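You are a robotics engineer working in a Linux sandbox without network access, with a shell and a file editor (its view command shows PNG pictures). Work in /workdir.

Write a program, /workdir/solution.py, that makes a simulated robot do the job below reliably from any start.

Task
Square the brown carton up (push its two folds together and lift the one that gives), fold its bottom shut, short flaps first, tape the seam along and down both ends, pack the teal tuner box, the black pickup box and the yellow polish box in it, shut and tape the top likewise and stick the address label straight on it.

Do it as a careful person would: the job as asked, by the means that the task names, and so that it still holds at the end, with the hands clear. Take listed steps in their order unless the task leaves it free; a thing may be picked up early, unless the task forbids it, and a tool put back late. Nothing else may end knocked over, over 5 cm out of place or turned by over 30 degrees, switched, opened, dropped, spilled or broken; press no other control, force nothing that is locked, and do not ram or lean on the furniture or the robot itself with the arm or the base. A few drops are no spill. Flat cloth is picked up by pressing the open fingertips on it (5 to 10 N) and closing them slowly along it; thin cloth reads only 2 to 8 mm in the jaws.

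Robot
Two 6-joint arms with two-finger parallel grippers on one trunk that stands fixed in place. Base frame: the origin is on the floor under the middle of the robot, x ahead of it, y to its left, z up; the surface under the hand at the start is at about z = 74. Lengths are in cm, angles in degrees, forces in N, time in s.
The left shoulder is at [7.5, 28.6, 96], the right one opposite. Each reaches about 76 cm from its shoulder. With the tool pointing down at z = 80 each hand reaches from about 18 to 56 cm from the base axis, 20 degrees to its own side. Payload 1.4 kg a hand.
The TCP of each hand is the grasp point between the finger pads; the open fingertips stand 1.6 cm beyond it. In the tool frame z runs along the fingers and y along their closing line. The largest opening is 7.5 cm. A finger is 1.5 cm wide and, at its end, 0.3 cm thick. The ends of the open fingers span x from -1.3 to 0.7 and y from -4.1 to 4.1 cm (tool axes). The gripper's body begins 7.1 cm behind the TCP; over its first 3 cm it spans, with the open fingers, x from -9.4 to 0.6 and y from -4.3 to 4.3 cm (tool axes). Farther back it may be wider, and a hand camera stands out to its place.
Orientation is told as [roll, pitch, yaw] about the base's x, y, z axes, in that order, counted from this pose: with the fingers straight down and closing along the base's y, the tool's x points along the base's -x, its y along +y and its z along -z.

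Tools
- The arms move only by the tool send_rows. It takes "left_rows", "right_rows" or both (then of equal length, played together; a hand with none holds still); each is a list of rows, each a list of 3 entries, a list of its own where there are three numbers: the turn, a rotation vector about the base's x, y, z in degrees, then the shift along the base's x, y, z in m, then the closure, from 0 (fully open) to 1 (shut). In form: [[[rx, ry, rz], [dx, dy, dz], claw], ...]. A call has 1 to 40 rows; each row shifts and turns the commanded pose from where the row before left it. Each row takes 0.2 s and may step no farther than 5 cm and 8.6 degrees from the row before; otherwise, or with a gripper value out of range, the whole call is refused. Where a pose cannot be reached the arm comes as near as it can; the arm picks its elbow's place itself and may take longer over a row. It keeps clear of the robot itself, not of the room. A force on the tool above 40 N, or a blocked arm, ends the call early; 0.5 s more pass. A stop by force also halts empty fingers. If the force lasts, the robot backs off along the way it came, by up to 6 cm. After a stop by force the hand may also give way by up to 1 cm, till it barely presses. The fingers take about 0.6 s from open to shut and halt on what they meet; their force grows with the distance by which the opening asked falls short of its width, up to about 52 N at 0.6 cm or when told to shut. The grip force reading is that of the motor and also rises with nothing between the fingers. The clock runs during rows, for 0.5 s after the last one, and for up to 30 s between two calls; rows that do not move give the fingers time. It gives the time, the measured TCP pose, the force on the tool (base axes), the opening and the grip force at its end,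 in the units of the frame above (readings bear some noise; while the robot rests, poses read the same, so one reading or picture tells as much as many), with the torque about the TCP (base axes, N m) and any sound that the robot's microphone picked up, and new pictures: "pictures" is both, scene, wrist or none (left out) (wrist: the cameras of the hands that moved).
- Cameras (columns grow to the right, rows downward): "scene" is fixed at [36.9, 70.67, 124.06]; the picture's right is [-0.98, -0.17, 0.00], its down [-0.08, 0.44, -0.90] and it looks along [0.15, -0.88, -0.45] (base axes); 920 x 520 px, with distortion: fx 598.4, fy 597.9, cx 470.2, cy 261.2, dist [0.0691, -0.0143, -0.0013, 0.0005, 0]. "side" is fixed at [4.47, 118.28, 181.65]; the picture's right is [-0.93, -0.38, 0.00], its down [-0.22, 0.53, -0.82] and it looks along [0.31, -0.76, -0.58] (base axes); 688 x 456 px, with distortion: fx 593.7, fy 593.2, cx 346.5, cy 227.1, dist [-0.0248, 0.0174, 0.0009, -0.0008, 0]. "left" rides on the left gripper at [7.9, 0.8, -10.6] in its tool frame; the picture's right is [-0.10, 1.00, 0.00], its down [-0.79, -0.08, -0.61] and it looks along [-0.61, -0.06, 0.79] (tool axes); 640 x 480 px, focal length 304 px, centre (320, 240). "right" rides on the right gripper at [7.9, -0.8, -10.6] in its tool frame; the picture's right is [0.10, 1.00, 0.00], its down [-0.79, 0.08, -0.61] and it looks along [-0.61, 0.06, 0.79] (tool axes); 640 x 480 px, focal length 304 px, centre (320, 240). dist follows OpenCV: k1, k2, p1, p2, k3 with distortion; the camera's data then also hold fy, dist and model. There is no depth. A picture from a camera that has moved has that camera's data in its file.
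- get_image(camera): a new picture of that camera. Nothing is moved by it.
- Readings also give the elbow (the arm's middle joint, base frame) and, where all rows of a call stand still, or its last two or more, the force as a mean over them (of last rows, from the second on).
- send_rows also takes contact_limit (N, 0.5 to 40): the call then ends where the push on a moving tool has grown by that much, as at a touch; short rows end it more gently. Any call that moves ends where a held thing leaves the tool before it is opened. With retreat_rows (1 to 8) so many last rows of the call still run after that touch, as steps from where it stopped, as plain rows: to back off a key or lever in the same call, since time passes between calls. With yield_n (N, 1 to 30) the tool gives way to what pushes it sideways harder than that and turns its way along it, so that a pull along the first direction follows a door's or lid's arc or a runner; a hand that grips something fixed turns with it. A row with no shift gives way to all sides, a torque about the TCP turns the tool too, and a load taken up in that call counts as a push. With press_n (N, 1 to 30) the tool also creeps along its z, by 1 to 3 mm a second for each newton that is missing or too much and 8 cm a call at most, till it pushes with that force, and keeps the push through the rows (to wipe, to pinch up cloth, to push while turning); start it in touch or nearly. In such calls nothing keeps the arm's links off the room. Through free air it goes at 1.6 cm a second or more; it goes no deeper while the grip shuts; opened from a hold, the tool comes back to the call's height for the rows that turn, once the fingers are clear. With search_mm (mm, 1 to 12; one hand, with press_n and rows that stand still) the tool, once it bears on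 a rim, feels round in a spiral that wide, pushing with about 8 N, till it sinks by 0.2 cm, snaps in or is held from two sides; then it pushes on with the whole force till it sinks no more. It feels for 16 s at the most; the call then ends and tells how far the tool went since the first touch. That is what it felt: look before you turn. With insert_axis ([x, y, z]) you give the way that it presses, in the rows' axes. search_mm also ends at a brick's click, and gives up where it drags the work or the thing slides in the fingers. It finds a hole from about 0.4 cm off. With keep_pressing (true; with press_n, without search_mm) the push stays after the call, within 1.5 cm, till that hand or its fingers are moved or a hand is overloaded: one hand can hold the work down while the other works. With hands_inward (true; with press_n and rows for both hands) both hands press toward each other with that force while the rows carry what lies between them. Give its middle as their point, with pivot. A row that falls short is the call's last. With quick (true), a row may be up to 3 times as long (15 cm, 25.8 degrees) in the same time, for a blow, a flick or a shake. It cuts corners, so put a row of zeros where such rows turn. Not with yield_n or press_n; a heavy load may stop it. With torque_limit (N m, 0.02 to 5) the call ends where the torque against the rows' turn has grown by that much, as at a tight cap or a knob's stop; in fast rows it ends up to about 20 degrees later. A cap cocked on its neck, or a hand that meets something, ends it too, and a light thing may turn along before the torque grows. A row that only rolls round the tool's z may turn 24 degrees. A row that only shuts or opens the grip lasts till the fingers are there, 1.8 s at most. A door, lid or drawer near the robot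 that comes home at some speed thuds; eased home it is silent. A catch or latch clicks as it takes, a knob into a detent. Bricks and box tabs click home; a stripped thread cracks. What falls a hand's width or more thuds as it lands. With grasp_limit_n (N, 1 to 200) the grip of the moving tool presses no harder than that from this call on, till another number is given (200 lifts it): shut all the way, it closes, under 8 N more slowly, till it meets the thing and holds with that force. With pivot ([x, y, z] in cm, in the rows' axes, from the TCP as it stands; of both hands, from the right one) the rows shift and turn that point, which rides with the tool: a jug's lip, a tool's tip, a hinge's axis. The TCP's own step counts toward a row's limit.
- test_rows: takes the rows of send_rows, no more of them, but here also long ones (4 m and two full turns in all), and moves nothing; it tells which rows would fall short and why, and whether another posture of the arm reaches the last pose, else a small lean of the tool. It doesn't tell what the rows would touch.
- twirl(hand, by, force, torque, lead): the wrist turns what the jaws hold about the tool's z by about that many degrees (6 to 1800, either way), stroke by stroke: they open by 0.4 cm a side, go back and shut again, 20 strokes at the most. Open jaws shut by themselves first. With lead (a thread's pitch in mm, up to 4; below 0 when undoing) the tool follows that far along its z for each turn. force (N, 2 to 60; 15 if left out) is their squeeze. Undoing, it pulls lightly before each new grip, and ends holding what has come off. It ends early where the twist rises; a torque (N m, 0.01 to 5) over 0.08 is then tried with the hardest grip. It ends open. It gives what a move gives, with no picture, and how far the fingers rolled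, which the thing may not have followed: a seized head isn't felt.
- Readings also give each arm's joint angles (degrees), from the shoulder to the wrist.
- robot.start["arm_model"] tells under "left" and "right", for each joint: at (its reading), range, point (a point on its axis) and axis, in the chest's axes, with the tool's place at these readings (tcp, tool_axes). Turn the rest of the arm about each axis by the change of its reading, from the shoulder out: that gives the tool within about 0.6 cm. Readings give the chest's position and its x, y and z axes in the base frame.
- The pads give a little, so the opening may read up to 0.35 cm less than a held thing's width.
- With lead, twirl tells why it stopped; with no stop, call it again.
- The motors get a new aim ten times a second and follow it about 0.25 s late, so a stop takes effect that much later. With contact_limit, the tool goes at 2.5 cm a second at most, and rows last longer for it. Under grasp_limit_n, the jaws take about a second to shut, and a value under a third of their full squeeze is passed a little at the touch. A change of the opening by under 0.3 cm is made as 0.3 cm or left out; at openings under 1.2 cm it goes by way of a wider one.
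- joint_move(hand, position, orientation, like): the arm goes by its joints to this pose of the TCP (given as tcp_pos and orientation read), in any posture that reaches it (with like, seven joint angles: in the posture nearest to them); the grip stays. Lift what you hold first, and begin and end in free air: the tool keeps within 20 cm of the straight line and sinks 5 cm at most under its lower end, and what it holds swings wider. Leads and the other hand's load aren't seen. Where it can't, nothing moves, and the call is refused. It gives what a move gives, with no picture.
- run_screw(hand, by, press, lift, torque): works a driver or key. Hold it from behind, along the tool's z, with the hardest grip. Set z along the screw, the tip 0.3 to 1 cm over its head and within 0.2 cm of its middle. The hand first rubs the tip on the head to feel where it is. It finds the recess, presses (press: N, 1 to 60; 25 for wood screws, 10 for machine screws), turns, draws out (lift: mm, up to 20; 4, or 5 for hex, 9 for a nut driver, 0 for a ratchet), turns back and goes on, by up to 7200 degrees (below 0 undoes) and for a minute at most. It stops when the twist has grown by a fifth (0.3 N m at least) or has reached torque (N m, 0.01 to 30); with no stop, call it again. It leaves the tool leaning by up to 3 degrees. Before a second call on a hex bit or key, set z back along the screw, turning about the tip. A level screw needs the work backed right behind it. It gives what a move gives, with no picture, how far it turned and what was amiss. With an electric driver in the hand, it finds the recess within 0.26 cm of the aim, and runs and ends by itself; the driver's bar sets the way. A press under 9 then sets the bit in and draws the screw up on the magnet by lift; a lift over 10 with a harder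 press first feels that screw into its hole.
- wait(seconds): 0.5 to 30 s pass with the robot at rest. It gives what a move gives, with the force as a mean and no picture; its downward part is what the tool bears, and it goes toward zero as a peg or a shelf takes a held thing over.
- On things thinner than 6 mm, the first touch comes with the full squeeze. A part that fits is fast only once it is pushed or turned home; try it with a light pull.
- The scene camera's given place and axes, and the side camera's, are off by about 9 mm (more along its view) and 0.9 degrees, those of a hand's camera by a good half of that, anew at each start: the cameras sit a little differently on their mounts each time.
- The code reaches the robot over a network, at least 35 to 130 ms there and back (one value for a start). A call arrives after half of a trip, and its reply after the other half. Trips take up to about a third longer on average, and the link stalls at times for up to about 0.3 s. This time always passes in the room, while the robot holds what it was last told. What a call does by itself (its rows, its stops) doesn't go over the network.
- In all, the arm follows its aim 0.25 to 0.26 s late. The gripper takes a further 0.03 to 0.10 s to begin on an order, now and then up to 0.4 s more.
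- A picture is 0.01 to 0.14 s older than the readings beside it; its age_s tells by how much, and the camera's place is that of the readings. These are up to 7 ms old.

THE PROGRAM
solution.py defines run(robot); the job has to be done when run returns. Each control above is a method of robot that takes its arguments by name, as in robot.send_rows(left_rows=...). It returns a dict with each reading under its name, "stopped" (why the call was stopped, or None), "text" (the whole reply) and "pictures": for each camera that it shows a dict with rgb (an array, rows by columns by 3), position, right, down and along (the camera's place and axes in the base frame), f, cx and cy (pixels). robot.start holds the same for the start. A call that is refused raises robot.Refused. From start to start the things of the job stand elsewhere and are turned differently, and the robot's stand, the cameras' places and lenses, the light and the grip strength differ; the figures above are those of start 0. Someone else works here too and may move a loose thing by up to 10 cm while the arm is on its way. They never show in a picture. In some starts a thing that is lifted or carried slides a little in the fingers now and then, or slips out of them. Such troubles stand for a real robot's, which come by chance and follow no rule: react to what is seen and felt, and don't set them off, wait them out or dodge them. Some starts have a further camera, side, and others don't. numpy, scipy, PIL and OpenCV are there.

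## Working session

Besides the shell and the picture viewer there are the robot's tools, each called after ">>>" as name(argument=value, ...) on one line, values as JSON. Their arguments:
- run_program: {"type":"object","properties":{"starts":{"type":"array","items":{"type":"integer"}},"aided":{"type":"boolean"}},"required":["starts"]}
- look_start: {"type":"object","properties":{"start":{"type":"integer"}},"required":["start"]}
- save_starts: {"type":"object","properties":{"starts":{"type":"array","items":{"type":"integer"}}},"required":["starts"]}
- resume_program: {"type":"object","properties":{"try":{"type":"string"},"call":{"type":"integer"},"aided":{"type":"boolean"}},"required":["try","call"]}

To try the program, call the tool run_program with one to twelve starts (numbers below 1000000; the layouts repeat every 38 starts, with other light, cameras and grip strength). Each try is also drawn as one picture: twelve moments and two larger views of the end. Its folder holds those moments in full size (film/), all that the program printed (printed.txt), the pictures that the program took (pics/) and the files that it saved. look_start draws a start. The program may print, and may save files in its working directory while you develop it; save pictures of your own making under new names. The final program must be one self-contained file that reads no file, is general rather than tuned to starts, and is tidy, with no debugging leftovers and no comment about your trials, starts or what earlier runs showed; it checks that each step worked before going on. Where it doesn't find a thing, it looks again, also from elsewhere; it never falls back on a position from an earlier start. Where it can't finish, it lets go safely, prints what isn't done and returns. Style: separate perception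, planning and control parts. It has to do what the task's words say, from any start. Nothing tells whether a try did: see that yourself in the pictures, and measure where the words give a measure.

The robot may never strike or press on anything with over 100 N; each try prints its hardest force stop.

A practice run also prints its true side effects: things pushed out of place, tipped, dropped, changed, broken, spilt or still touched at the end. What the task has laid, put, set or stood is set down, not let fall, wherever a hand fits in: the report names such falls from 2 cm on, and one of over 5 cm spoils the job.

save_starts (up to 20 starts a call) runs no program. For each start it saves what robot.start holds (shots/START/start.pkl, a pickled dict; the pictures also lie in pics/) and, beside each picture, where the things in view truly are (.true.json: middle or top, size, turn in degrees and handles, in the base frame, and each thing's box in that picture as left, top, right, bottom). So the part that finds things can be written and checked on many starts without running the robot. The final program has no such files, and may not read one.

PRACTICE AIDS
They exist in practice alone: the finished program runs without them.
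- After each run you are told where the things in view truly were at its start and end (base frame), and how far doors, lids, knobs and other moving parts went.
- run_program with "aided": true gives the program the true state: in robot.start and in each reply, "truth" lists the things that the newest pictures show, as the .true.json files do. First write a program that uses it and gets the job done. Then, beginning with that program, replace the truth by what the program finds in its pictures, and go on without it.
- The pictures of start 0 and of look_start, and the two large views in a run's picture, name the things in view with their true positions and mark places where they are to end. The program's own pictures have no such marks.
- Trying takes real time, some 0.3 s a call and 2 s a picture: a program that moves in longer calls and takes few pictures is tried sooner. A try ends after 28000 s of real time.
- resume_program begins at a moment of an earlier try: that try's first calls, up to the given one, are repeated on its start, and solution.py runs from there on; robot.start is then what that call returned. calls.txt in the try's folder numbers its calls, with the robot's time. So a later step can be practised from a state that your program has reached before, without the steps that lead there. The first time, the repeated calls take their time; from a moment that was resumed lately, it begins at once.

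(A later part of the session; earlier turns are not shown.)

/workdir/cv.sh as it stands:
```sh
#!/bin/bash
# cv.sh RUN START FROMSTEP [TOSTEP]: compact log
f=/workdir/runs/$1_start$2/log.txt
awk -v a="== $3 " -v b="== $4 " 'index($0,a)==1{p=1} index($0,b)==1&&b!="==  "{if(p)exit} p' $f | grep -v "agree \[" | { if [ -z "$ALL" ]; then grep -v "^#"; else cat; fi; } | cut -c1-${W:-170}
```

View /workdir/runs/091_start41/film.png

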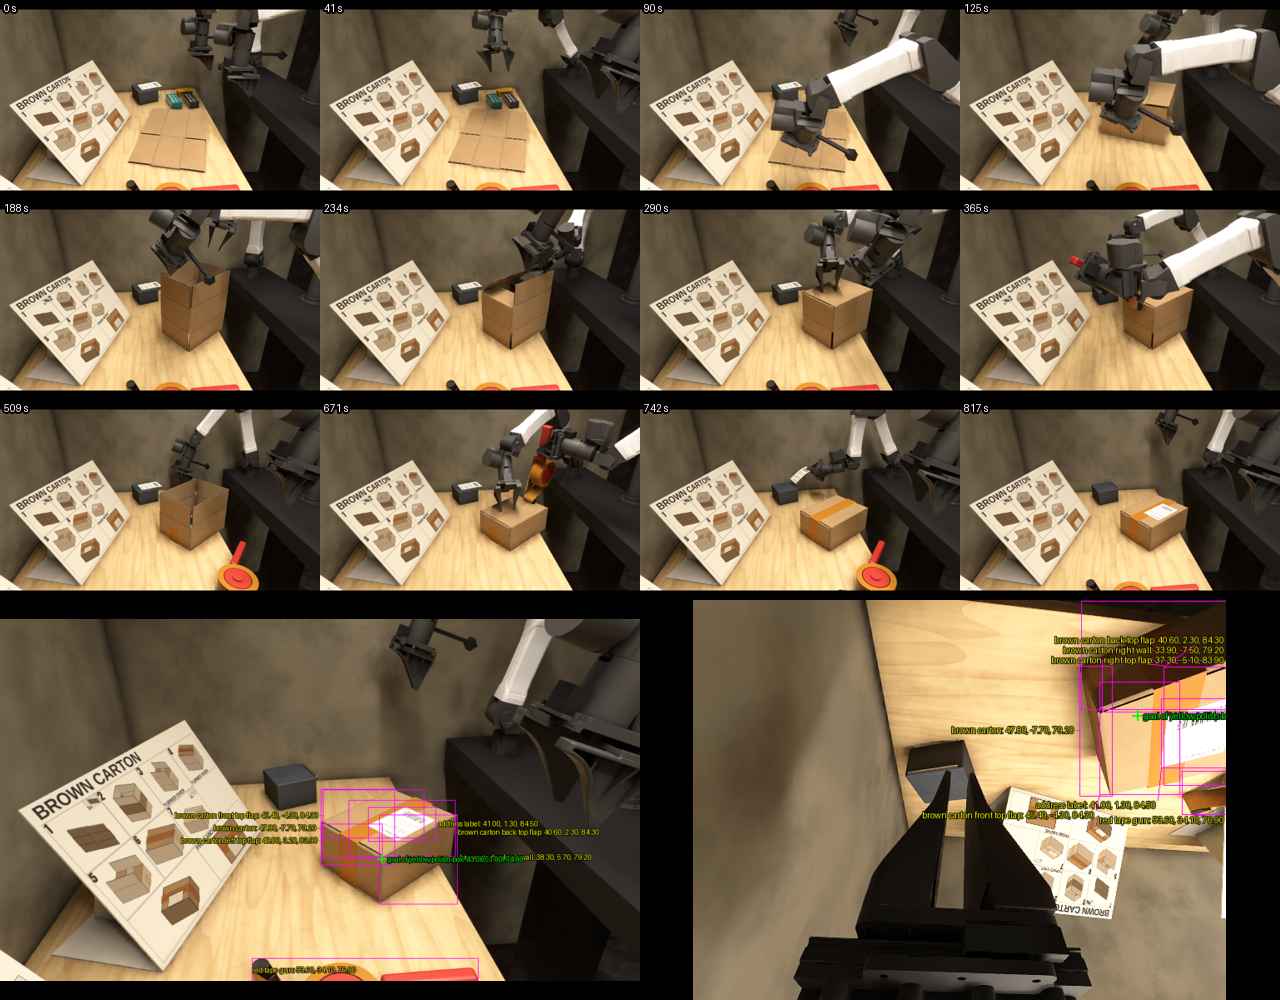

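```bash
cd /workdir; ALL=1 ./cv.sh 091 40 square_up | cut -c1-150 | tail -32; sed -n 1,100p src/h1_carton.py
```

```text
#72 t128 r [43.1 -9.4 99.9] F1 g7.49 w 16.3 
   SEEN [47.   0.4 80.9] 106.8 shear 34 [ 0 -3  9 27] agree 0.05 views 2 cpu 1.35
   TRUE [48.8 -1.  76.6] 106.8 up 90 wall 16.3 B [0, 0, 1, 0] T [0, 0, 0, 0]
#74 t132 l [ 33.7   5.3 105.6] F4 g0.0 w 16.3 
#76 t134 r [ 34.8  -2.7 105.5] F1 g7.49 w 16.3 
   SEEN [36.2  0.4 81.9] 107.9 shear 18 [78  0 12  0] agree 0.06 views 4 cpu 5.1
   TRUE [48.8 -1.  76.6] 106.8 up 90 wall 16.3 B [0, 0, 1, 0] T [0, 0, 0, 0]
!  MISHAP the carton is not as it should be ['square_up:2820', 'true_up:2261', 'tube:2184', 'inspect:2174']
   TRUE [48.8 -1.  76.6] 106.8 up 90 wall 16.3 B [0, 0, 1, 0] T [0, 0, 0, 0]
#79 t140 l [ 33.9   5.3 105.5] F1 g0.0 w 16.3 
#80 t141 l [ 32.8   6.2 109.2] F4 g0.0 w 16.3 
#81 t142 r [ 34.8  -2.6 105.6] F4 g7.49 w 16.3 
#82 t143 r [ 33.6  -3.7 109.1] F4 g7.49 w 16.3 
#83 t145 r [ 30.9 -32.  102.6] F3 g7.49 w 16.3 
#84 t148 l [ 31.1  32.3 102.5] F3 g0.0 w 16.3 
Traceback (most recent call last):
  File "solution.py", line 3008, in play
    try: job.do(getattr(job, step.rstrip("2")), TRIES)
         ~~~~~~^^^^^^^^^^^^^^^^^^^^^^^^^^^^^^^^^^^^^^^
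  File "solution.py", line 2793, in do
    return step(again=attempt > 0)
  File "solution.py", line 2820, in square_up
    self.squaring.true_up(self.squaring.square())
                          ~~~~~~~~~~~~~~~~~~~~^^
  File "solution.py", line 2244, in square
    stages, after = self.approach(tip)
                    ~~~~~~~~~~~~~^^^^^
  File "solution.py", line 2277, in approach
    found = eyes.places[CARTON]
            ~~~~~~~~~~~^^^^^^^^
KeyError: 'brown carton'



# ---------------------------------------------------------------- control: squaring and carrying the carton

SQUARE_ENOUGH = 11
BENT = 22
DRAG_PACES = ("near", 1.5), ("drag", 0.6), ("off", 1.5)


class Skill:
    def __init__(self, eyes):
        self.eyes, self.arms, self.room = eyes, eyes.arms, eyes.room

    def spread(self):
        """How far apart the points are with which the two hands work."""
        return float(np.linalg.norm(self.arms.place("left") - self.arms.place("right")))


class Squaring(Skill):
    """Opens the flat carton to a square tube."""

    def go(self, stages, stage, pace, hands=tuple(SIDE)):
        """Goes through a stage, or as far as the card lets the hands; what came of it is seen afterwards."""
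        with contextlib.suppress(Halted):
            self.arms.move({hand: stages[hand][stage] for hand in hands}, pace)

    def square(self):
        """Returns the frame of the front wall, on which the tube lies."""
        for tip in TIP_HEIGHTS:
            stages, after = self.approach(tip)
            self.go(stages, "squeeze", 0.35)
            self.go(stages, "pop", 0.5)
            if 35.3 < self.spread() < 37.0:
                break
            self.give_up(stages)
        else:
            raise Trouble("its fold does not give")
        self.go(stages, "raise", 0.9)
        self.go(stages, "leave", 2.0)
        self.go(stages, "bend", 1.0, ["right"])
        self.go(stages, "release", 1.0, ["right"])
        return after

    def true_up(self, middle):
        """Bends the tube, which lies about over a level frame, over again while it leans."""
        for tries_left in (2, 1, 0):
            shear, middle = self.eyes.tube(middle).shear, self.eyes.frame
            if shear < SQUARE_ENOUGH:
                return
            if tries_left:
                self.arms.travel("left", REST["left"])
                stages = plan_bending(self.room, middle, shear, self.arms.posture("left"))
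                self.arms.travel("right", stages["again"][0])
                for stage in ("again", "bend", "release"):
                    self.go({"right": stages}, stage, 1.0, ["right"])
                middle = under_middle(middle, -shear)
        raise Trouble("it does not stay square")

    def approach(self, tip):
        """Brings the fingertips to both folds; a carton that lies where the hands have no room is first dragged away from there."""
        arms, eyes = self.arms, self.eyes
        for attempt in range(7):
            found = eyes.places[CARTON]
            stages, flat, after = plan_squaring(self.room, found, tip, attempt < 4)
            misplaced = found.gap(flat)[0] > 0.5
            if misplaced:
                stages = plan_drag(self.room, found, flat)
            for hand in SIDE:
                arms.travel(hand, stages[hand]["above"][0])
            if not eyes.stays(CARTON, *SIDE):
                continue
            if not misplaced:
                self.go(stages, "beside", 1.2)
                arms.settle(*SIDE, within=0.1)
                return stages, after
            for stage, pace in DRAG_PACES:
                self.go(stages, stage, pace)
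            eyes.note(CARTON, flat)
            eyes.locate(CARTON, [arms.look(hand) for hand in SIDE])
        raise Trouble("it does not stay in its place")

    def give_up(self, stages):
        """Lowers a fold that has not given, or lets go of one that has slipped, and lifts both hands off."""
        arms, held = self.arms, stages["right"]["squeeze"][-1]
        if self.spread() > 37.0:
            arms.move({"right": [held.changed(push=held.push / 2), stages["right"]["squeeze"][0]]}, 0.8)
        for hand in SIDE:
            arms.relax(hand)
        arms.move({hand: arms.aim[hand].away(Z * 6) for hand in SIDE}, 1.2)


class Carrying(Skill):
    """Moves the opened carton, by a flap or pressed between both hands."""

    def clamp(self, aims):
        """Takes both hands through their aims at the end walls, as long as they hold the carton between them."""
        arms = self.arms

        def go(part, pace):
            arms.move({hand: aims[hand][part] for hand in SIDE}, pace)
```

```bash
cd /workdir; ALL=1 ./cv.sh 091 39 pack fold2 | cut -c1-150 | awk 'NR<=42'; grep -n "stopped in" runs/091_start39/log.txt | cut -c1-170
```

```text
== pack from call 203 cpu 55 MB 271
#204 t440 l [ 30.9  31.8 102.8] F3 g0.0 w 89.0 
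#205 t450 r [ 43.5 -37.4  81. ] F2 g7.17 w 89.0 
   note teal tuner box [ 42.9 -36.4] 110 err [ 0.1 -0.2] 0.6
   note teal tuner box [ 42.8 -36.2] 110 err [0. 0.] 0.6
#207 t452 r [ 43.3 -37.4  76.1] F2 g7.17 w 89.0 
#208 t453 r [ 43.3 -37.4  75.9] F1 g7.17 w 89.0 
#209 t455 r [ 43.3 -37.4  75.8] F2 g5.49 w 89.0 
#210 t456 r [ 42.9 -37.4  82.6] F5 g5.49 w 89.0 
#211 t461 r [45.   1.8 96. ] F6 g5.49 w 89.0 
#212 t462 r [45.   1.8 96. ] F5 g5.49 w 89.0 
#213 t463 r [45.4  2.  96.2] F6 g5.49 w 89.0 
#214 t465 r [47.1  3.2 88.3] F3 g5.49 w 89.0 
#215 t467 r [44.4  2.  85.5] F5 g5.49 w 89.0 stopped in row 5 (right hand): the force on the tool passed its limit at 40 N (the readings are from afte
#216 t469 r [47.9  3.7 88.7] F3 g5.49 w 89.0 
#217 t471 r [46.3  2.4 96.3] F4 g5.49 w 89.0 
#218 t476 r [ 44.2 -36.3  83.4] F1 g5.49 w 89.0 
#219 t478 r [ 44.2 -36.4  76.4] F0 g5.49 w 89.0 
#220 t479 r [ 44.3 -36.6  76.4] F2 g7.2 w 89.0 
#221 t481 r [ 44.4 -36.6  81.5] F2 g7.2 w 89.0 
#222 t483 r [ 39.3 -37.   86.4] F4 g7.2 w 89.0 
#223 t484 r [ 38.1 -37.7  85.9] F4 g7.2 w 89.0 
   note teal tuner box [ 43.7 -35.4] 111 err [ 0.  -0.1] -0.0
#225 t487 l [38.3  7.3 98.6] F3 g0.0 w 89.0 
#227 t489 r [ 37.7 -13.1  95.1] F1 g7.2 w 89.0 
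   SEEN [43.4 -1.  79.3] 39.1 shear 0 [-3  3  0  0] agree 0.17 views 2 cpu 0.84
   TRUE [43.5 -1.1 79.2] 38.0 up 0 wall 89.0 B [90, 90, 90, 90] T [-1, 5, 1, 0]
#229 t499 r [ 44.3 -36.6  80.9] F2 g7.2 w 89.0 
   note teal tuner box [ 43.7 -35.5] 111 err [-0.  -0.2] 0.2
   note teal tuner box [ 43.7 -35.4] 111 err [ 0.  -0.1] -0.0
#231 t501 r [ 44.2 -36.6  75.9] F2 g7.2 w 89.0 
#232 t502 r [ 44.1 -36.6  75.8] F1 g7.2 w 89.0 
#233 t504 r [ 44.2 -36.5  75.8] F2 g5.49 w 89.0 
#234 t506 r [ 43.9 -36.5  82.5] F5 g5.49 w 89.0 
#235 t510 r [45.6  1.  96.3] F7 g5.49 w 89.0 
#236 t511 r [45.5  1.  96.2] F7 g5.49 w 89.0 
#237 t512 r [45.6  1.  96.2] F9 g5.49 w 89.0 
#238 t516 r [ 43.9 -36.3  82.6] F1 g5.49 w 89.0 
#239 t518 r [ 43.9 -36.4  75.9] F1 g5.49 w 89.0 
#240 t520 r [ 44.1 -36.5  75.9] F3 g7.2 w 89.0 
#241 t521 r [ 44.1 -36.5  80.9] F2 g7.2 w 89.0 
#242 t524 r [ 38.9 -36.9  85.8] F2 g7.2 w 89.0 
247:#215 t467 r [44.4  2.  85.5] F5 g5.49 w 89.0 stopped in row 5 (right hand): the force on the tool passed its limit at 40 N (the readings are from after the stop); the
```

```bash
cd /workdir; wc -l src/*.py; ALL=1 ./cv.sh 091 40 square_up | head -60
```

```text
   159 src/a_kin.py
    94 src/b_body.py
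   183 src/c_calib.py
   101 src/c_view.py
   107 src/d_things.py
   104 src/e_fit.py
   206 src/e_things.py
   113 src/f2_asquare.py
   155 src/f2_boxes.py
   142 src/f2_clamp.py
   137 src/f2_flaps.py
   126 src/f2_gun.py
   200 src/f_plan.py
   213 src/g_ctl.py
   174 src/g_eyes.py
   167 src/h1_carton.py
    96 src/h2_folding.py
   132 src/h3_taping.py
   167 src/h4_packing.py
   126 src/h9_job.py
   112 src/x_dev.py
  3014 total
== square_up from call 52 cpu 24 MB 310
#53 t90 l [42.  23.1 82.3] F2 g0.0 w 2.0 
#54 t92 r [ 52.7 -11.2  83.5] F2 g7.49 w 2.0 
   note brown carton [44.6 11.3] -71 err [-0.2 -0. ] 0.7
   note brown carton [44.8 11.3] -72 err [-0.   0.1] -0.3
#57 t95 l [42.1 22.9 74.7] F4 g0.0 r [ 52.9 -11.2  76.5] F1 g7.49 w 2.0 
#58 t96 l [42.2 22.8 74.7] F2 g0.0 r [ 52.8 -11.3  76.2] F1 g7.49 w 2.0 
#59 t96 l [42.  22.9 74.6] F3 g0.0 w 2.0 
#60 t97 l [42.1 23.  74.6] F3 g0.0 w 2.0 
#61 t100 l [42.1 22.8 74.2] F15 g0.0 r [52.4 -9.9 76.5] F8 g7.49 w 2.0 
#62 t106 l [42.2 23.4 74.3] F22 g0.0 r [51.1 -7.  84.4] F12 g7.49 w 31.8 
   spread 36.5
   TRUE [46.5  5.9 78.6] 106.8 up 90 wall 31.8 B [0, 0, 0, 0] T [0, 0, 0, 0]
#64 t110 l [42.5 20.5 74.5] F1 g0.0 r [51.4 -3.6 91.4] F7 g7.49 w 57.0 stopped in row 21 (left hand): the force on the tool passed its limit at 45 N (the readings are fro
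#65 t114 l [40.4 28.  91.2] F2 g0.0 r [47.3  2.7 89.1] F6 g7.49 w 16.3 
#66 t117 r [45.2  9.6 83.9] F5 g7.49 w 16.3 
#67 t122 r [51.3 -6.  95.8] F4 g7.49 w 16.3 
#68 t125 l [ 41.9  12.3 100.5] F3 g0.0 w 16.3 
#69 t125 l [ 42.1  12.3 100.3] F5 g0.0 w 16.3 
#71 t128 r [ 42.9  -8.8 100.1] F1 g7.49 w 16.3 
#72 t128 r [43.1 -9.4 99.9] F1 g7.49 w 16.3 
   SEEN [47.   0.4 80.9] 106.8 shear 34 [ 0 -3  9 27] agree 0.05 views 2 cpu 1.35
   TRUE [48.8 -1.  76.6] 106.8 up 90 wall 16.3 B [0, 0, 1, 0] T [0, 0, 0, 0]
#74 t132 l [ 33.7   5.3 105.6] F4 g0.0 w 16.3 
#76 t134 r [ 34.8  -2.7 105.5] F1 g7.49 w 16.3 
   SEEN [36.2  0.4 81.9] 107.9 shear 18 [78  0 12  0] agree 0.06 views 4 cpu 5.1
   TRUE [48.8 -1.  76.6] 106.8 up 90 wall 16.3 B [0, 0, 1, 0] T [0, 0, 0, 0]
!  MISHAP the carton is not as it should be ['square_up:2820', 'true_up:2261', 'tube:2184', 'inspect:2174']
   TRUE [48.8 -1.  76.6] 106.8 up 90 wall 16.3 B [0, 0, 1, 0] T [0, 0, 0, 0]
#79 t140 l [ 33.9   5.3 105.5] F1 g0.0 w 16.3 
#80 t141 l [ 32.8   6.2 109.2] F4 g0.0 w 16.3 
#81 t142 r [ 34.8  -2.6 105.6] F4 g7.49 w 16.3 
#82 t143 r [ 33.6  -3.7 109.1] F4 g7.49 w 16.3 
#83 t145 r [ 30.9 -32.  102.6] F3 g7.49 w 16.3 
#84 t148 l [ 31.1  32.3 102.5] F3 g0.0 w 16.3 
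Traceback (most recent call last):
  File "solution.py", line 3008, in play
    try: job.do(getattr(job, step.rstrip("2")), TRIES)
         ~~~~~~^^^^^^^^^^^^^^^^^^^^^^^^^^^^^^^^^^^^^^^
  File "solution.py", line 2793, in do
    return step(again=attempt > 0)
  File "solution.py", line 2820, in square_up
    self.squaring.true_up(self.squaring.square())
                          ~~~~~~~~~~~~~~~~~~~~^^
  File "solution.py", line 2244, in square
    stages, after = self.approach(tip)
                    ~~~~~~~~~~~~~^^^^^
  File "solution.py", line 2277, in approach
    found = eyes.places[CARTON]
            ~~~~~~~~~~~^^^^^^^^
KeyError: 'brown carton'
```

```bash
cd /workdir; cat src/h1_carton.py; cat src/h9_job.py
```

```text
# ---------------------------------------------------------------- control: squaring and carrying the carton

SQUARE_ENOUGH = 11
BENT = 22
DRAG_PACES = ("near", 1.5), ("drag", 0.6), ("off", 1.5)


class Skill:
    def __init__(self, eyes):
        self.eyes, self.arms, self.room = eyes, eyes.arms, eyes.room

    def spread(self):
        """How far apart the points are with which the two hands work."""
        return float(np.linalg.norm(self.arms.place("left") - self.arms.place("right")))


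class Squaring(Skill):
    """Opens the flat carton to a square tube."""

    def go(self, stages, stage, pace, hands=tuple(SIDE)):
        """Goes through a stage, or as far as the card lets the hands; what came of it is seen afterwards."""
        with contextlib.suppress(Halted):
            self.arms.move({hand: stages[hand][stage] for hand in hands}, pace)

    def square(self):
        """Returns the frame of the front wall, on which the tube lies."""
        for tip in TIP_HEIGHTS:
            stages, after = self.approach(tip)
            self.go(stages, "squeeze", 0.35)
            self.go(stages, "pop", 0.5)
            if 35.3 < self.spread() < 37.0:
                break
            self.give_up(stages)
        else:
            raise Trouble("its fold does not give")
        self.go(stages, "raise", 0.9)
        self.go(stages, "leave", 2.0)
        self.go(stages, "bend", 1.0, ["right"])
        self.go(stages, "release", 1.0, ["right"])
        return after

    def true_up(self, middle):
        """Bends the tube, which lies about over a level frame, over again while it leans."""
        for tries_left in (2, 1, 0):
            shear, middle = self.eyes.tube(middle).shear, self.eyes.frame
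            if shear < SQUARE_ENOUGH:
                return
            if tries_left:
                self.arms.travel("left", REST["left"])
                stages = plan_bending(self.room, middle, shear, self.arms.posture("left"))
                self.arms.travel("right", stages["again"][0])
                for stage in ("again", "bend", "release"):
                    self.go({"right": stages}, stage, 1.0, ["right"])
                middle = under_middle(middle, -shear)
        raise Trouble("it does not stay square")

    def approach(self, tip):
        """Brings the fingertips to both folds; a carton that lies where the hands have no room is first dragged away from there."""
        arms, eyes = self.arms, self.eyes
        for attempt in range(7):
            found = eyes.places[CARTON]
            stages, flat, after = plan_squaring(self.room, found, tip, attempt < 4)
            misplaced = found.gap(flat)[0] > 0.5
            if misplaced:
                stages = plan_drag(self.room, found, flat)
            for hand in SIDE:
                arms.travel(hand, stages[hand]["above"][0])
            if not eyes.stays(CARTON, *SIDE):
                continue
            if not misplaced:
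                self.go(stages, "beside", 1.2)
                arms.settle(*SIDE, within=0.1)
                return stages, after
            for stage, pace in DRAG_PACES:
                self.go(stages, stage, pace)
            eyes.note(CARTON, flat)
            eyes.locate(CARTON, [arms.look(hand) for hand in SIDE])
        raise Trouble("it does not stay in its place")

    def give_up(self, stages):
        """Lowers a fold that has not given, or lets go of one that has slipped, and lifts both hands off."""
        arms, held = self.arms, stages["right"]["squeeze"][-1]
        if self.spread() > 37.0:
            arms.move({"right": [held.changed(push=held.push / 2), stages["right"]["squeeze"][0]]}, 0.8)
        for hand in SIDE:
            arms.relax(hand)
        arms.move({hand: arms.aim[hand].away(Z * 6) for hand in SIDE}, 1.2)


class Carrying(Skill):
    """Moves the opened carton, by a flap or pressed between both hands."""

    def clamp(self, aims):
        """Takes both hands through their aims at the end walls, as long as they hold the carton between them."""
        arms = self.arms

        def go(part, pace):
            arms.move({hand: aims[hand][part] for hand in SIDE}, pace)

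        for hand in SIDE:
            arms.travel(hand, aims[hand][0])
        go(1, 1.2)
        arms.settle(*SIDE)
        go(slice(2, 4), 0.4)
        for k in range(4, len(aims["left"]) - 2, 2):
            if abs(self.spread() - 2 * END_FACE) < 1.8:
                go(slice(k, min(k + 2, len(aims["left"]) - 2)), 1.0)
        arms.move({hand: [aim.away(-unit(aim.push) * out) for out in (0, 2.5)] for hand, aim in arms.aim.items()}, 0.7)

    def stand_up(self, goal):
        """Sets the lying tube on its top end, as near to a level frame as can be."""
        arms, eyes = self.arms, self.eyes
        hand, stages, carton = plan_standing_up(self.room, eyes.carton, goal)
        arms.travel(OTHER[hand], REST[OTHER[hand]])
        arms.travel(hand, stages["near"][0])
        arms.move({hand: stages["about"]}, 1.2)
        arms.settle(hand)
        arms.move({hand: stages["hook"][0]}, 0.5, rest=2, grasp_limit_n=FULL_GRIP)
        arms.move({hand: stages["hook"][1:]}, 1.0)
        arms.grip(hand, 0.0)
        self.set_down(hand, stages, carton)

    def set_down(self, hand, stages, carton):
        """Carries the carton by the flap that a hand holds, lets it down and looks at it."""
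        arms = self.arms
        arms.move({hand: stages["carry"]}, 1.2)
        arms.settle(hand)
        arms.move({hand: stages["down"]}, 0.7)
        arms.grip(hand, stages["off"][0].gap)
        arms.move({hand: stages["off"]}, 1.5)
        self.eyes.expect(carton)
        self.eyes.standing(SHORT_BENT if self.eyes.flaps[0].min() > BENT else UPRIGHT)

    def shift(self, goal):
        """Brings the standing carton to a level frame, hanging from one of its upper flaps."""
        arms, eyes = self.arms, self.eyes
        for _ in range(4):
            cartons = free_places(self.room, eyes.carton.ground, goal, eyes.carton.below)
            shift, spin = eyes.carton.pose.gap(cartons[0].pose)
            if shift < 1.0 and spin < 3:
                return
            hand, stages, carton = plan_shift(self.room, eyes.carton, cartons[:-1])
            arms.travel(OTHER[hand], REST[OTHER[hand]])
            arms.travel(hand, stages["near"][0])
            arms.move({hand: stages["about"]}, 1.2)
            arms.settle(hand)
            arms.grip(hand, 0.0, grasp_limit_n=FULL_GRIP)
            self.set_down(hand, stages, carton)

    def lift_to(self, goal, *states):
        """Brings the carton, its upper flaps folded in, back to a level frame if it has been pushed off it."""
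        shift, spin = self.eyes.carton.ground.gap(goal)
        if shift > 2.5 or spin > 5:
            aims, carton = plan_lift(self.room, self.eyes.carton, goal)
            self.clamp(aims)
            self.eyes.expect(carton)
            self.eyes.standing(*states)

    def turn_over(self, goal):
        """Turns the carton from its open top on to its shut bottom, at a level frame."""
        aims, carton = plan_turning_over(self.room, self.eyes.carton, goal)
        self.clamp(aims)
        self.eyes.expect(carton)
        if self.eyes.inspect(TURNING_FORMS, carton.ground).below != SHUT_HEIGHT:
            raise Trouble("it has not turned over")


# ---------------------------------------------------------------- the job

class Job:
    def __init__(self, robot):
        self.eyes = Eyes(Arms(robot, Room()))
        self.arms, self.room = self.eyes.arms, self.eyes.room
        self.squaring, self.carrying, self.folding = Squaring(self.eyes), Carrying(self.eyes), Folding(self.eyes)
        self.taping, self.packing, self.labelling = Taping(self.eyes), Packing(self.eyes), Labelling(self.eyes)
        self.bench = self.gun_home = self.taped = None

    def do(self, step, tries=3):
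        """Does a step; after a mishap the hands let go, and it is begun again from what is seen then."""
        for attempt in range(tries):
            try:
                return step(again=attempt > 0)
            except Trouble:
                self.let_go()
                if attempt == tries - 1:
                    raise

    def let_go(self):
        """Takes the hands clear of the work, and sets down what they carry."""
        arms = self.arms
        with contextlib.suppress(Trouble):
            self.packing.back_out()
        for hand in SIDE:
            arms.come_off(hand)
        for hand in ("right", "left") * 2:
            try:
                if hand == "left" and arms.load[hand] is not None:
                    self.taping.lay_down()
                if arms.aim[hand].pose.gap(REST[hand].pose)[0] > 1:
                    arms.travel(hand, REST[hand])
            except Trouble:
                arms.come_off(hand)

    def look_round(self, again):
        self.eyes.survey()
        self.bench, self.gun_home = plan_work_place(self.room, self.eyes.table), self.eyes.places[GUN]

    def square_up(self, again):
        self.squaring.true_up(self.squaring.square())

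    def stand_up(self, again):
        eyes = self.eyes
        if again:
            eyes.inspect(standing_forms(OPEN_HEIGHT, UPRIGHT) + LYING_FORMS, eyes.frame.toward(self.bench, 0.5))
        if not eyes.carton.stands:
            self.carrying.stand_up(self.bench)
        self.carrying.shift(self.bench)

    def fold(self, again):
        if again:
            self.eyes.standing(*FLAP_STATES)
            if self.eyes.flaps[1].max() < BENT:
                self.carrying.shift(self.bench)
        self.folding.fold()

    def tape(self, again):
        if again:
            self.eyes.standing(HALF_SHUT, SHUT)
            self.carrying.lift_to(self.bench, HALF_SHUT, SHUT)
            if GUN not in self.room.blocks:
                self.eyes.note(GUN, self.eyes.seek(GUN))
        else:
            self.arms.sounds.clear()
            self.taped = np.zeros(sum(TAPE_CELLS), bool)
        aside = self.folding.hold_down("rip" in self.arms.sounds)
        first, last = self.taping.tape(aside)
        self.taping.lay_down()
        self.taped = self.eyes.tape(self.taped | np.repeat((first, False, last), TAPE_CELLS))
        if not self.taped.all():
            raise Trouble("the tape does not lie along the whole seam and down both ends")

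    def turn_over(self, again):
        if again:
            self.eyes.inspect(TURNING_FORMS, self.bench)
        if self.eyes.carton.below == OPEN_HEIGHT:
            self.carrying.turn_over(self.bench)
        self.carrying.shift(self.bench)

    def pack(self, again):
        if again:
            self.eyes.standing(UPRIGHT)
        self.arms.travel("left", REST["left"])
        for name in BOXES:
            self.packing.pack(name)
        self.eyes.standing(UPRIGHT)
        self.carrying.lift_to(self.bench, UPRIGHT)

    def label(self, again):
        eyes, labelling = self.eyes, self.labelling
        spot = None
        if again:
            eyes.standing(SHUT)
            spot = eyes.label()
        if spot is None:
            self.arms.travel("left", REST["left"])
            style, spot = labelling.peel()
            labelling.lay(style, spot)
        labelling.press(spot)
        spot = eyes.label()
        if spot is None or abs(wrap(spot.yaw - eyes.carton.pose.yaw, 180)) > 8:
            raise Trouble("the label does not lie straight on the carton")

    def tidy_up(self, again):
        self.taping.swing([self.gun_home])
        for hand in SIDE:
            self.arms.travel(hand, REST[hand])


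def run(robot):
    job = Job(robot)
    steps = [("finding the things", job.look_round), ("squaring the carton up", job.square_up), ("standing it on end", job.stand_up),
             ("folding its bottom", job.fold), ("taping its bottom", job.tape), ("turning it over", job.turn_over),
             ("packing the boxes", job.pack), ("folding its top", job.fold), ("taping its top", job.tape),
             ("sticking the label on", job.label), ("putting the tape gun back", job.tidy_up)]
    for k, (name, step) in enumerate(steps):
        try:
            job.do(step)
        except Trouble as trouble:
            print(f"Stopped while {name}: {trouble}. Not done: {', '.join(name for name, _ in steps[k:])}.")
            return
    print("The carton is packed, taped and labelled.")
```

```bash
cd /workdir; cat src/f2_asquare.py; cat src/g_eyes.py
```

```text
# ---------------------------------------------------------------- planning: squaring the carton

SHORT_WALL = RIGHT_FOLD - CREASE
TIP_HEIGHTS = (0.9, 1.15, 0.65, 1.0)
OVERBENT = -45
CLEAR_OF_ROBOT = (22.5, 20.5, 18.3)
OVERRUN = 2.5
FOLD_GRIPS = sorted((abs(offset) / 12 + abs(tilt - 12) / 80, offset, tilt) for offset in (0, -2, 2, -3.6, 3.6) for tilt in (0, 12, 24, 36))


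def under_middle(flat, shear):
    """From the frame of the lying tube's front wall to that under its middle."""
    return flat @ Pose(X * WALL_HALF[1] * math.sin(math.radians(shear)))


def drag_stages(start, end, axes, gap):
    """A hand's aims: its fingertips press on a thing's top at one frame, and draw it along the table to another."""
    def aim(frame, z, down=0, ahead=0):
        return Aim.at(frame(0, 0, z), frame.R @ axes, vec(0.7, 0, 1.6), unit(end.p - start.p) * ahead - Z * down, gap)

    return {"above": [aim(start, 7)], "near": [aim(start, 1.2)],
            "drag": [aim(start, 0), aim(start, -0.2, 7), aim(start, -0.2, 7, 3), aim(end, -0.2, 7, 3), aim(end, -0.2, 7)],
            "off": [aim(end, 0.2), aim(end, 8)]}


def plan_drag(room, found, flat):
    def options(hand, x):
        for tilt, y, twist in itertools.product((12, 0, 24), (3, 7, 10), (0, -25, 25)):
            spot, axes = Pose((x, y, 1)), turn(X, tilt) @ turn(Z, twist * SIDE[hand]) @ tool_axes(-Z, -Y)
            yield abs(tilt - 12) / 40 + abs(y - 3) / 10 + abs(twist) / 60, drag_stages(found @ spot, flat @ spot, axes, 2.5)

    return {hand: room.choose(hand, options(hand, x), ignore=(CARTON, "table"), least=0.0, enough=2.0) for hand, x in (("left", -5), ("right", 21))}


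def stop_stages(flat, slide, offset, tilt, swing):
    """The shut left hand's aims: leaning outward, its tip backs the left fold and later shoves the carton along."""
    def aim(x, z, lean=30, ahead=0, down=0, share=0.0):
        axes = flat.R @ turn(Z, -swing) @ turn(X, tilt) @ turn(Y, -lean) @ tool_axes(-Z, -Y)
        corner = vec(0.7 if tilt or swing else -0.3, 0, 1.6)
        return Aim.at(flat(LEFT_FOLD + slide * share + x, offset, z), axes, corner, flat.R @ vec(ahead, 0, -down), 0.0)

    backing = aim(-0.3, 0, down=7)
    return {"above": [aim(-1.2, 8)], "beside": [aim(-0.9, 0.45)], "squeeze": [aim(-0.3, 0.35), backing], "pop": [backing],
            "raise": [backing, aim(-0.3, 0.7, 31, 3), aim(-0.3, 1.3, 33, 8), aim(-0.3, 1.3, 35, 8, share=0.36), aim(-0.3, 1.3, 39, 8, share=0.72),
                      aim(-0.3, 1.0, 43, 8, share=1), aim(-0.3, 0.7, 43, 8, share=1)],
            "leave": [aim(-2, 2.5, 45, share=1), aim(-8, 9, 40, share=1), aim(-14, 17, 30, share=1)]}


def lift_stages(flat, slide, offset, tilt, tip, shear=0):
    """The open right hand's aims: the tip of its outer finger squeezes and lifts the right fold, then both fingers bend it over."""
    def aim(x, z, lean=18, squeeze=0, down=0, share=0.0, pitch=0.0, deep=0.0):
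        axes = flat.R @ turn(X, tilt + pitch * max(0, 25 - tilt)) @ turn(Y, lean) @ tool_axes(-Z, -Y)
        corner = vec(0.7 if tilt or pitch else -0.3, -FULL_GAP / 2, 1.6 - deep)
        push = unit(vec(LEFT_FOLD - x, 0, -z)) * squeeze - Z * down
        return Aim.at(flat(x + slide * share, offset, z), axes, corner, flat.R @ push, FULL_GAP)

    def arc(angle, lean, squeeze=0, down=0, share=1.0, pitch=1.0, deep=0.0):
        x, _, z = vec(CREASE + 0.1, 0, CARD) + turn(Y, -angle) @ X * SHORT_WALL
        return aim(x, z, lean, squeeze, down, share, pitch, deep)

    beside = aim(RIGHT_FOLD + 0.6, tip)
    return {"above": [beside.away(Z * 7)], "beside": [beside],
            "squeeze": [aim(RIGHT_FOLD + 0.3, tip)] * 2 + [aim(RIGHT_FOLD, tip), aim(RIGHT_FOLD, tip, 18, 8)],
            "pop": [aim(RIGHT_FOLD, tip + 2.5, 18, squeeze) for squeeze in (10, 18, 26)]
            + [arc(22, 18, 18, 0, 0, 0, 0.3), arc(34, 18, 12, 0, 0, 0, 0.4)],
            "raise": [arc(48, 18, 6, 0, 0, 0, 0.45), arc(62, 18, 3, 0, 0, 0, 0.5), arc(62, 17, 9, 0, 0, 0.3, 0.2),
                      arc(72, 15, 9, 0, 0.36, 0.6, 0.2), arc(86, 12, 9, 0, 0.72, 0.9, 0.2), arc(100, 8, 9, deep=0.2), arc(102, -4, 9, 8)],
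            "leave": [arc(102, -4, 4, 10)],
            "again": [arc(87 - shear, -4).away(flat.R @ vec(1, 0, 4)), arc(87 - shear, -4).away(flat.R[:, 0]), arc(90 - shear, -4, 3, 3),
                      arc(95 - shear / 2, -4, 3, 4), arc(100, -4, 0, 8)],
            "bend": [arc(angle, -4, 0, 10) for angle in (112, 125, 135, 140)],
            "release": [arc(angle, -4, 0, down) for angle, down in ((130, 6), (115, 4), (100, 2))]
            + [arc(90, -4).away(flat.R @ vec(out, 0, up)) for out, up in ((0, 0.3), (3.5, 0.5), (4, 5))]}


def plan_bending(room, middle, shear, left):
    """The right hand's aims that bend the open tube over once more."""
    flat = under_middle(middle, -shear)
    options = ((cost, {name: aims for name, aims in lift_stages(flat, 0, *grip, 1, shear).items() if name in ("again", "bend", "release")})
               for cost, *grip in FOLD_GRIPS)
    return room.choose("right", options, left, ignore=[CARTON], least=0.0, enough=1.2)


def plan_squaring(room, found, tip, may_drag):
    """Both hands' aims for each stage of squaring, the frame to which they first drag the carton, and that of its front wall afterwards."""
    conditions = dict(ignore=(CARTON, "table"), least=-1.0, enough=1.2)
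    best, plan, tried = -math.inf, None, set()
    slides = sorted(range(4, 13, 2), key=lambda slide: abs(found(slide + OVERRUN, 0, 0)[1] - 1))
    homeward = found.toward(Pose((43, 5, TABLE_Z), turn(Z, -85)), 0.5)
    for start, clear, slide in itertools.product([found, homeward][:1 + may_drag], CLEAR_OF_ROBOT, slides):
        tube = lying(under_middle(start @ Pose(X * slide), OVERBENT), OVERBENT).blocks()
        corners = np.vstack([line(*block.corners()[[0, 3, 7, 4, 0]]) for block in tube])
        lack = clear - corners[corners[:, 2] > TABLE_Z + 8, 0].min()
        drag = X * (lack + 0.5 if lack > 1 and may_drag else 0)
        if (start is found, slide, *drag) in tried:
            continue
        tried.add((start is found, slide, *drag))
        flat = start.shifted(drag)
        stops = ((cost + swing / 40, stop_stages(flat, slide, *grip, swing)) for swing in (0, 15, 30) for cost, *grip in FOLD_GRIPS)
        left = room.rank("left", stops, **conditions)
        right = room.rank("right", ((cost, lift_stages(flat, slide, *grip, tip)) for cost, *grip in FOLD_GRIPS), **conditions)
        ease = min(left[0], right[0], room.space(corners + drag, [CARTON]) + 0.3)
        if start is not found:
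            ease = min(ease, room.space(line(*FLAT_CARTON.on(flat).corners()[[1, 3, 7, 5, 1]]), [CARTON])) - 0.3
        if ease > best + 0.15:
            best, plan = ease, ({"left": left[1], "right": right[1]}, flat, flat @ Pose(X * (slide + OVERRUN)))
        if best > 0.5:
            break
    if best < -1.2:
        raise Trouble("there is no room to square the carton")
    return plan


# ---------------------------------------------------------------- control: looking

SURVEY = ((34, -30, 100, -10, -5, 40), (36, -28, 104, -30, 15, 70), (48, -12, 98, 10, -25, 60), (28, -6, 90, -30, -15, 80),
          (42, -4, 96, 0, -45, 15), (44, -26, 98, 0, -35, -10), (34, -12, 104, 0, -18, 0), (32, -2, 96, 10, -20, -55),
          (34, 0, 108, 20, 10, -65), (36, -24, 90, 30, 15, -90), (32, -28, 106, 20, 0, -90), (42, -22, 106, 10, -20, -40))
UNSEEN = [Block(Pose((60, 0, TABLE_Z + 4)), (200, 200, 10)), Block(Pose((50, -62, 100)), (200, 40, 200)),
          Block(Pose((50, 0, TABLE_Z), turn(Y, 24)) @ Pose((10, 0, 14)), (20, 200, 30))]
SIGHT = unit(vec(0, -0.3, 1))


def mirrored(hand, x, y, z, roll, pitch, yaw, gap=None):
    """An aim that is given for the right hand, for either hand."""
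    s = -SIDE[hand]
    return Aim(Pose((x, s * y, z), from_rpy((s * roll, pitch, s * yaw))), gap=gap)


REST = {hand: mirrored(hand, 30, -32, 104, 0, -20, 0) for hand in SIDE}


def sight_options(hand, mount, target, distance, heading, drop, gap, here):
    """Ways to get a target into the free part of the hand's picture, seen about along a heading and from a height angle."""
    upright = tool_axes(SIGHT, X).T
    for swing, more, roll, back in itertools.product((0, -20, 20, -40, 40, -60, 60), (0, 12, -12, 25), range(-90, 91, 30), (0, 5)):
        way = turn(Z, heading + swing) @ turn(Y, drop + more) @ X
        axes = tool_axes(way, turn(Z, heading + swing) @ Y) @ turn(Z, roll) @ upright
        pose = Pose(target - way * (distance + back), axes) @ mount.inv()
        yield abs(swing) / 50 + abs(more) / 25 + back / 10 + here.gap(pose)[1] / 200, [Aim(pose, gap=gap)]


class Eyes:
    """Takes pictures with the hands' cameras and keeps track of where the things are."""

    def __init__(self, arms):
        self.arms, self.room = arms, arms.room
        self.places, self.views = {}, []
        self.table = self.carton = self.frame = self.flaps = None

    def survey(self):
        """Looks over the table from many sides, learns the arms' errors from the pictures and finds the things."""
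        arms, views = self.arms, []
        self.room.blocks["surroundings"] = UNSEEN
        for hand in SIDE:
            arms.travel(hand, REST[hand])
        for hand in SIDE:
            for spot in SURVEY:
                arms.travel(hand, mirrored(hand, *spot, FULL_GAP))
                views.append(arms.look(hand, slack=31))
            arms.travel(hand, REST[hand])
        arms.recalibrate(calibrate(views, match_features(views)))
        self.table = find_table(views)
        for name, thing in THINGS.items():
            self.note(name, find(thing, views, self.table, self.screens(name)) or self.seek(name))
        self.room.bound(self.table, find_leaflet(views, self.table), self.places[GUN])

    def note(self, name, pose):
        self.places[name] = pose
        self.room.put(name, pose)
        return pose

    def forget(self, name):
        self.places.pop(name, None)
        self.room.blocks.pop(name, None)

    def screens(self, *shown):
        return self.room.obstacles(("table", "surroundings", *shown))

    def look_at(self, hand, target, distance, heading=None, drop=52):
        """A view of a place; unless a heading is given, from the hand's own side."""
        arms = self.arms
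        heading = Pose(R=tool_axes(Z, target - arm_base(hand))).yaw if heading is None else heading
        options = sight_options(hand, arms.models[hand].mount, target, distance, heading, drop, arms.opening[hand], arms.pose(hand))
        aims = self.room.choose(hand, sorted(options, key=lambda option: option[0]), arms.posture(OTHER[hand]), arms.load[hand], least=2.0, enough=2.6)
        arms.travel(hand, aims[0])
        return arms.look(hand)

    def seek(self, name):
        """Looks over the whole table for a thing, with whichever hands are free to."""
        views = []
        hands = sorted(SIDE, key=lambda hand: (hand == "left") != (name == GUN))
        for hand in (hand for hand in hands if self.arms.aim[hand].push @ Z > -1):
            for x, y in ((35, 32), (55, 28), (45, 5), (30, 12)):
                try:
                    views.append(self.look_at(hand, vec(x, SIDE[hand] * y, TABLE_Z), 34))
                except Trouble:
                    continue
            self.arms.travel(hand, REST[hand])
            pose = find(THINGS[name], views, self.table, self.screens(name), self.places.get(name)) if views else None
            if pose:
                return pose
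        raise Trouble(f"the {name} is not to be seen")

    def locate(self, name, views):
        """Where a thing lies now: near where it was, as some views show, or else wherever further looks find it."""
        thing, last = THINGS[name], self.places[name]
        fit = Fit(thing.shape, views, self.screens(name))
        pose = fit.search(last, 1, 5)
        if fit.soundness(pose) > 1.2 * SOUND_FIT:
            return self.note(name, pose)
        hand = views[0].hand
        wider = [self.look_at(hand, last.p, 32, heading) for heading in (None, 60 * SIDE[hand])]
        return self.note(name, find(thing, views + wider, self.table, self.screens(name), last) or self.seek(name))

    def stays(self, name, *hands):
        """Whether a thing still lies where it was, as the hands see it from where they are."""
        last, before = self.places[name], [self.arms.aim[hand] for hand in hands]
        shift, spin = last.gap(self.locate(name, [self.arms.look(hand) for hand in hands]))
        if shift > 0.9 or spin > 4:
            return False
        self.note(name, last)
        for hand, aim in zip(hands, before):
            if aim is not self.arms.aim[hand]:
                self.arms.travel(hand, aim)
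        return True

    def refresh(self, name, hand):
        """Looks at a thing that a hand has just let go of."""
        self.locate(name, [self.arms.look(hand)])

    def slip(self, before):
        """How the tape gun has moved in the left hand since a view of it."""
        return gun_slip(before, self.arms.look("left"), self.arms.models["left"].mount, TAPING_GRASP)

    def inspect(self, forms, guess, hands=tuple(SIDE)):
        """Looks at the opened carton, which has one of some forms and is about on a level frame."""
        middle, views = forms[0][0](guess).pose.p, []
        for distance, heading, reach, swing in ((36, 50, 3, 10), (42, 10, 12, 40)):
            views += [self.look_at(hand, middle, distance, -SIDE[hand] * heading) for hand in hands]
            frame, carton, flaps, agreement = fit_carton(forms, guess, views, self.screens(CARTON), reach, swing)
            if agreement > SOUND_CARTON:
                self.frame, self.flaps, self.views = frame, flaps, views
                return self.expect(carton, flap_height(flaps[1].min()))
        raise Trouble("the carton is not as it should be")

    def expect(self, carton, above=OPEN_HEIGHT):
        self.places.pop(CARTON, None)
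        self.carton, self.room.blocks[CARTON] = carton, [carton.hull(above)]
        return carton

    def tube(self, middle):
        """The opened carton, which lies about over a level frame."""
        self.expect(lying(middle))
        return self.inspect(LYING_FORMS, middle)

    def standing(self, *states, hands=tuple(SIDE)):
        """The carton, which stands about where it was expected, with its flaps about in one of some states."""
        below, highest = self.carton.below, min(np.hstack(state).min() for state in states)
        self.expect(self.carton, flap_height(highest))
        return self.inspect([form for state in states for form in standing_forms(below, state)], self.carton.ground, hands)

    def tape(self, known):
        """For each place on the tape's track, whether there is tape on it, as is known of some."""
        carton = self.standing(SHUT, HALF_SHUT)
        taped = known | (np.max([tape_contrasts(carton, view) for view in self.views], axis=0) > TAPE_CONTRAST)
        for hand, swing, drop in (("right", 20, 45), ("left", -130, 45), ("right", -5, 25), ("left", -155, 25)):
            if not (taped[:8] if hand == "right" else taped[-8:]).all():
                with contextlib.suppress(Trouble):
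                    view = self.look_at(hand, carton.pose(9 * SIDE[hand], 0, 3), 26, carton.pose.yaw + swing, drop)
                    taped |= tape_contrasts(carton, view) > TAPE_CONTRAST
        return taped

    def label(self):
        """Where the label lies on the shut carton, or None."""
        lid = self.carton.pose @ Pose(Z * SHUT_HEIGHT)
        views = []
        for hand in SIDE:
            views.append(self.look_at(hand, lid.p, 28, drop=65))
            fit = Fit(label_shape(), views)
            pose = fit.search(lid, 6, 20)
            if min(fit.agreement(pose)) > SOUND_LABEL:
                return pose
            self.arms.travel(hand, REST[hand])
        return None
```

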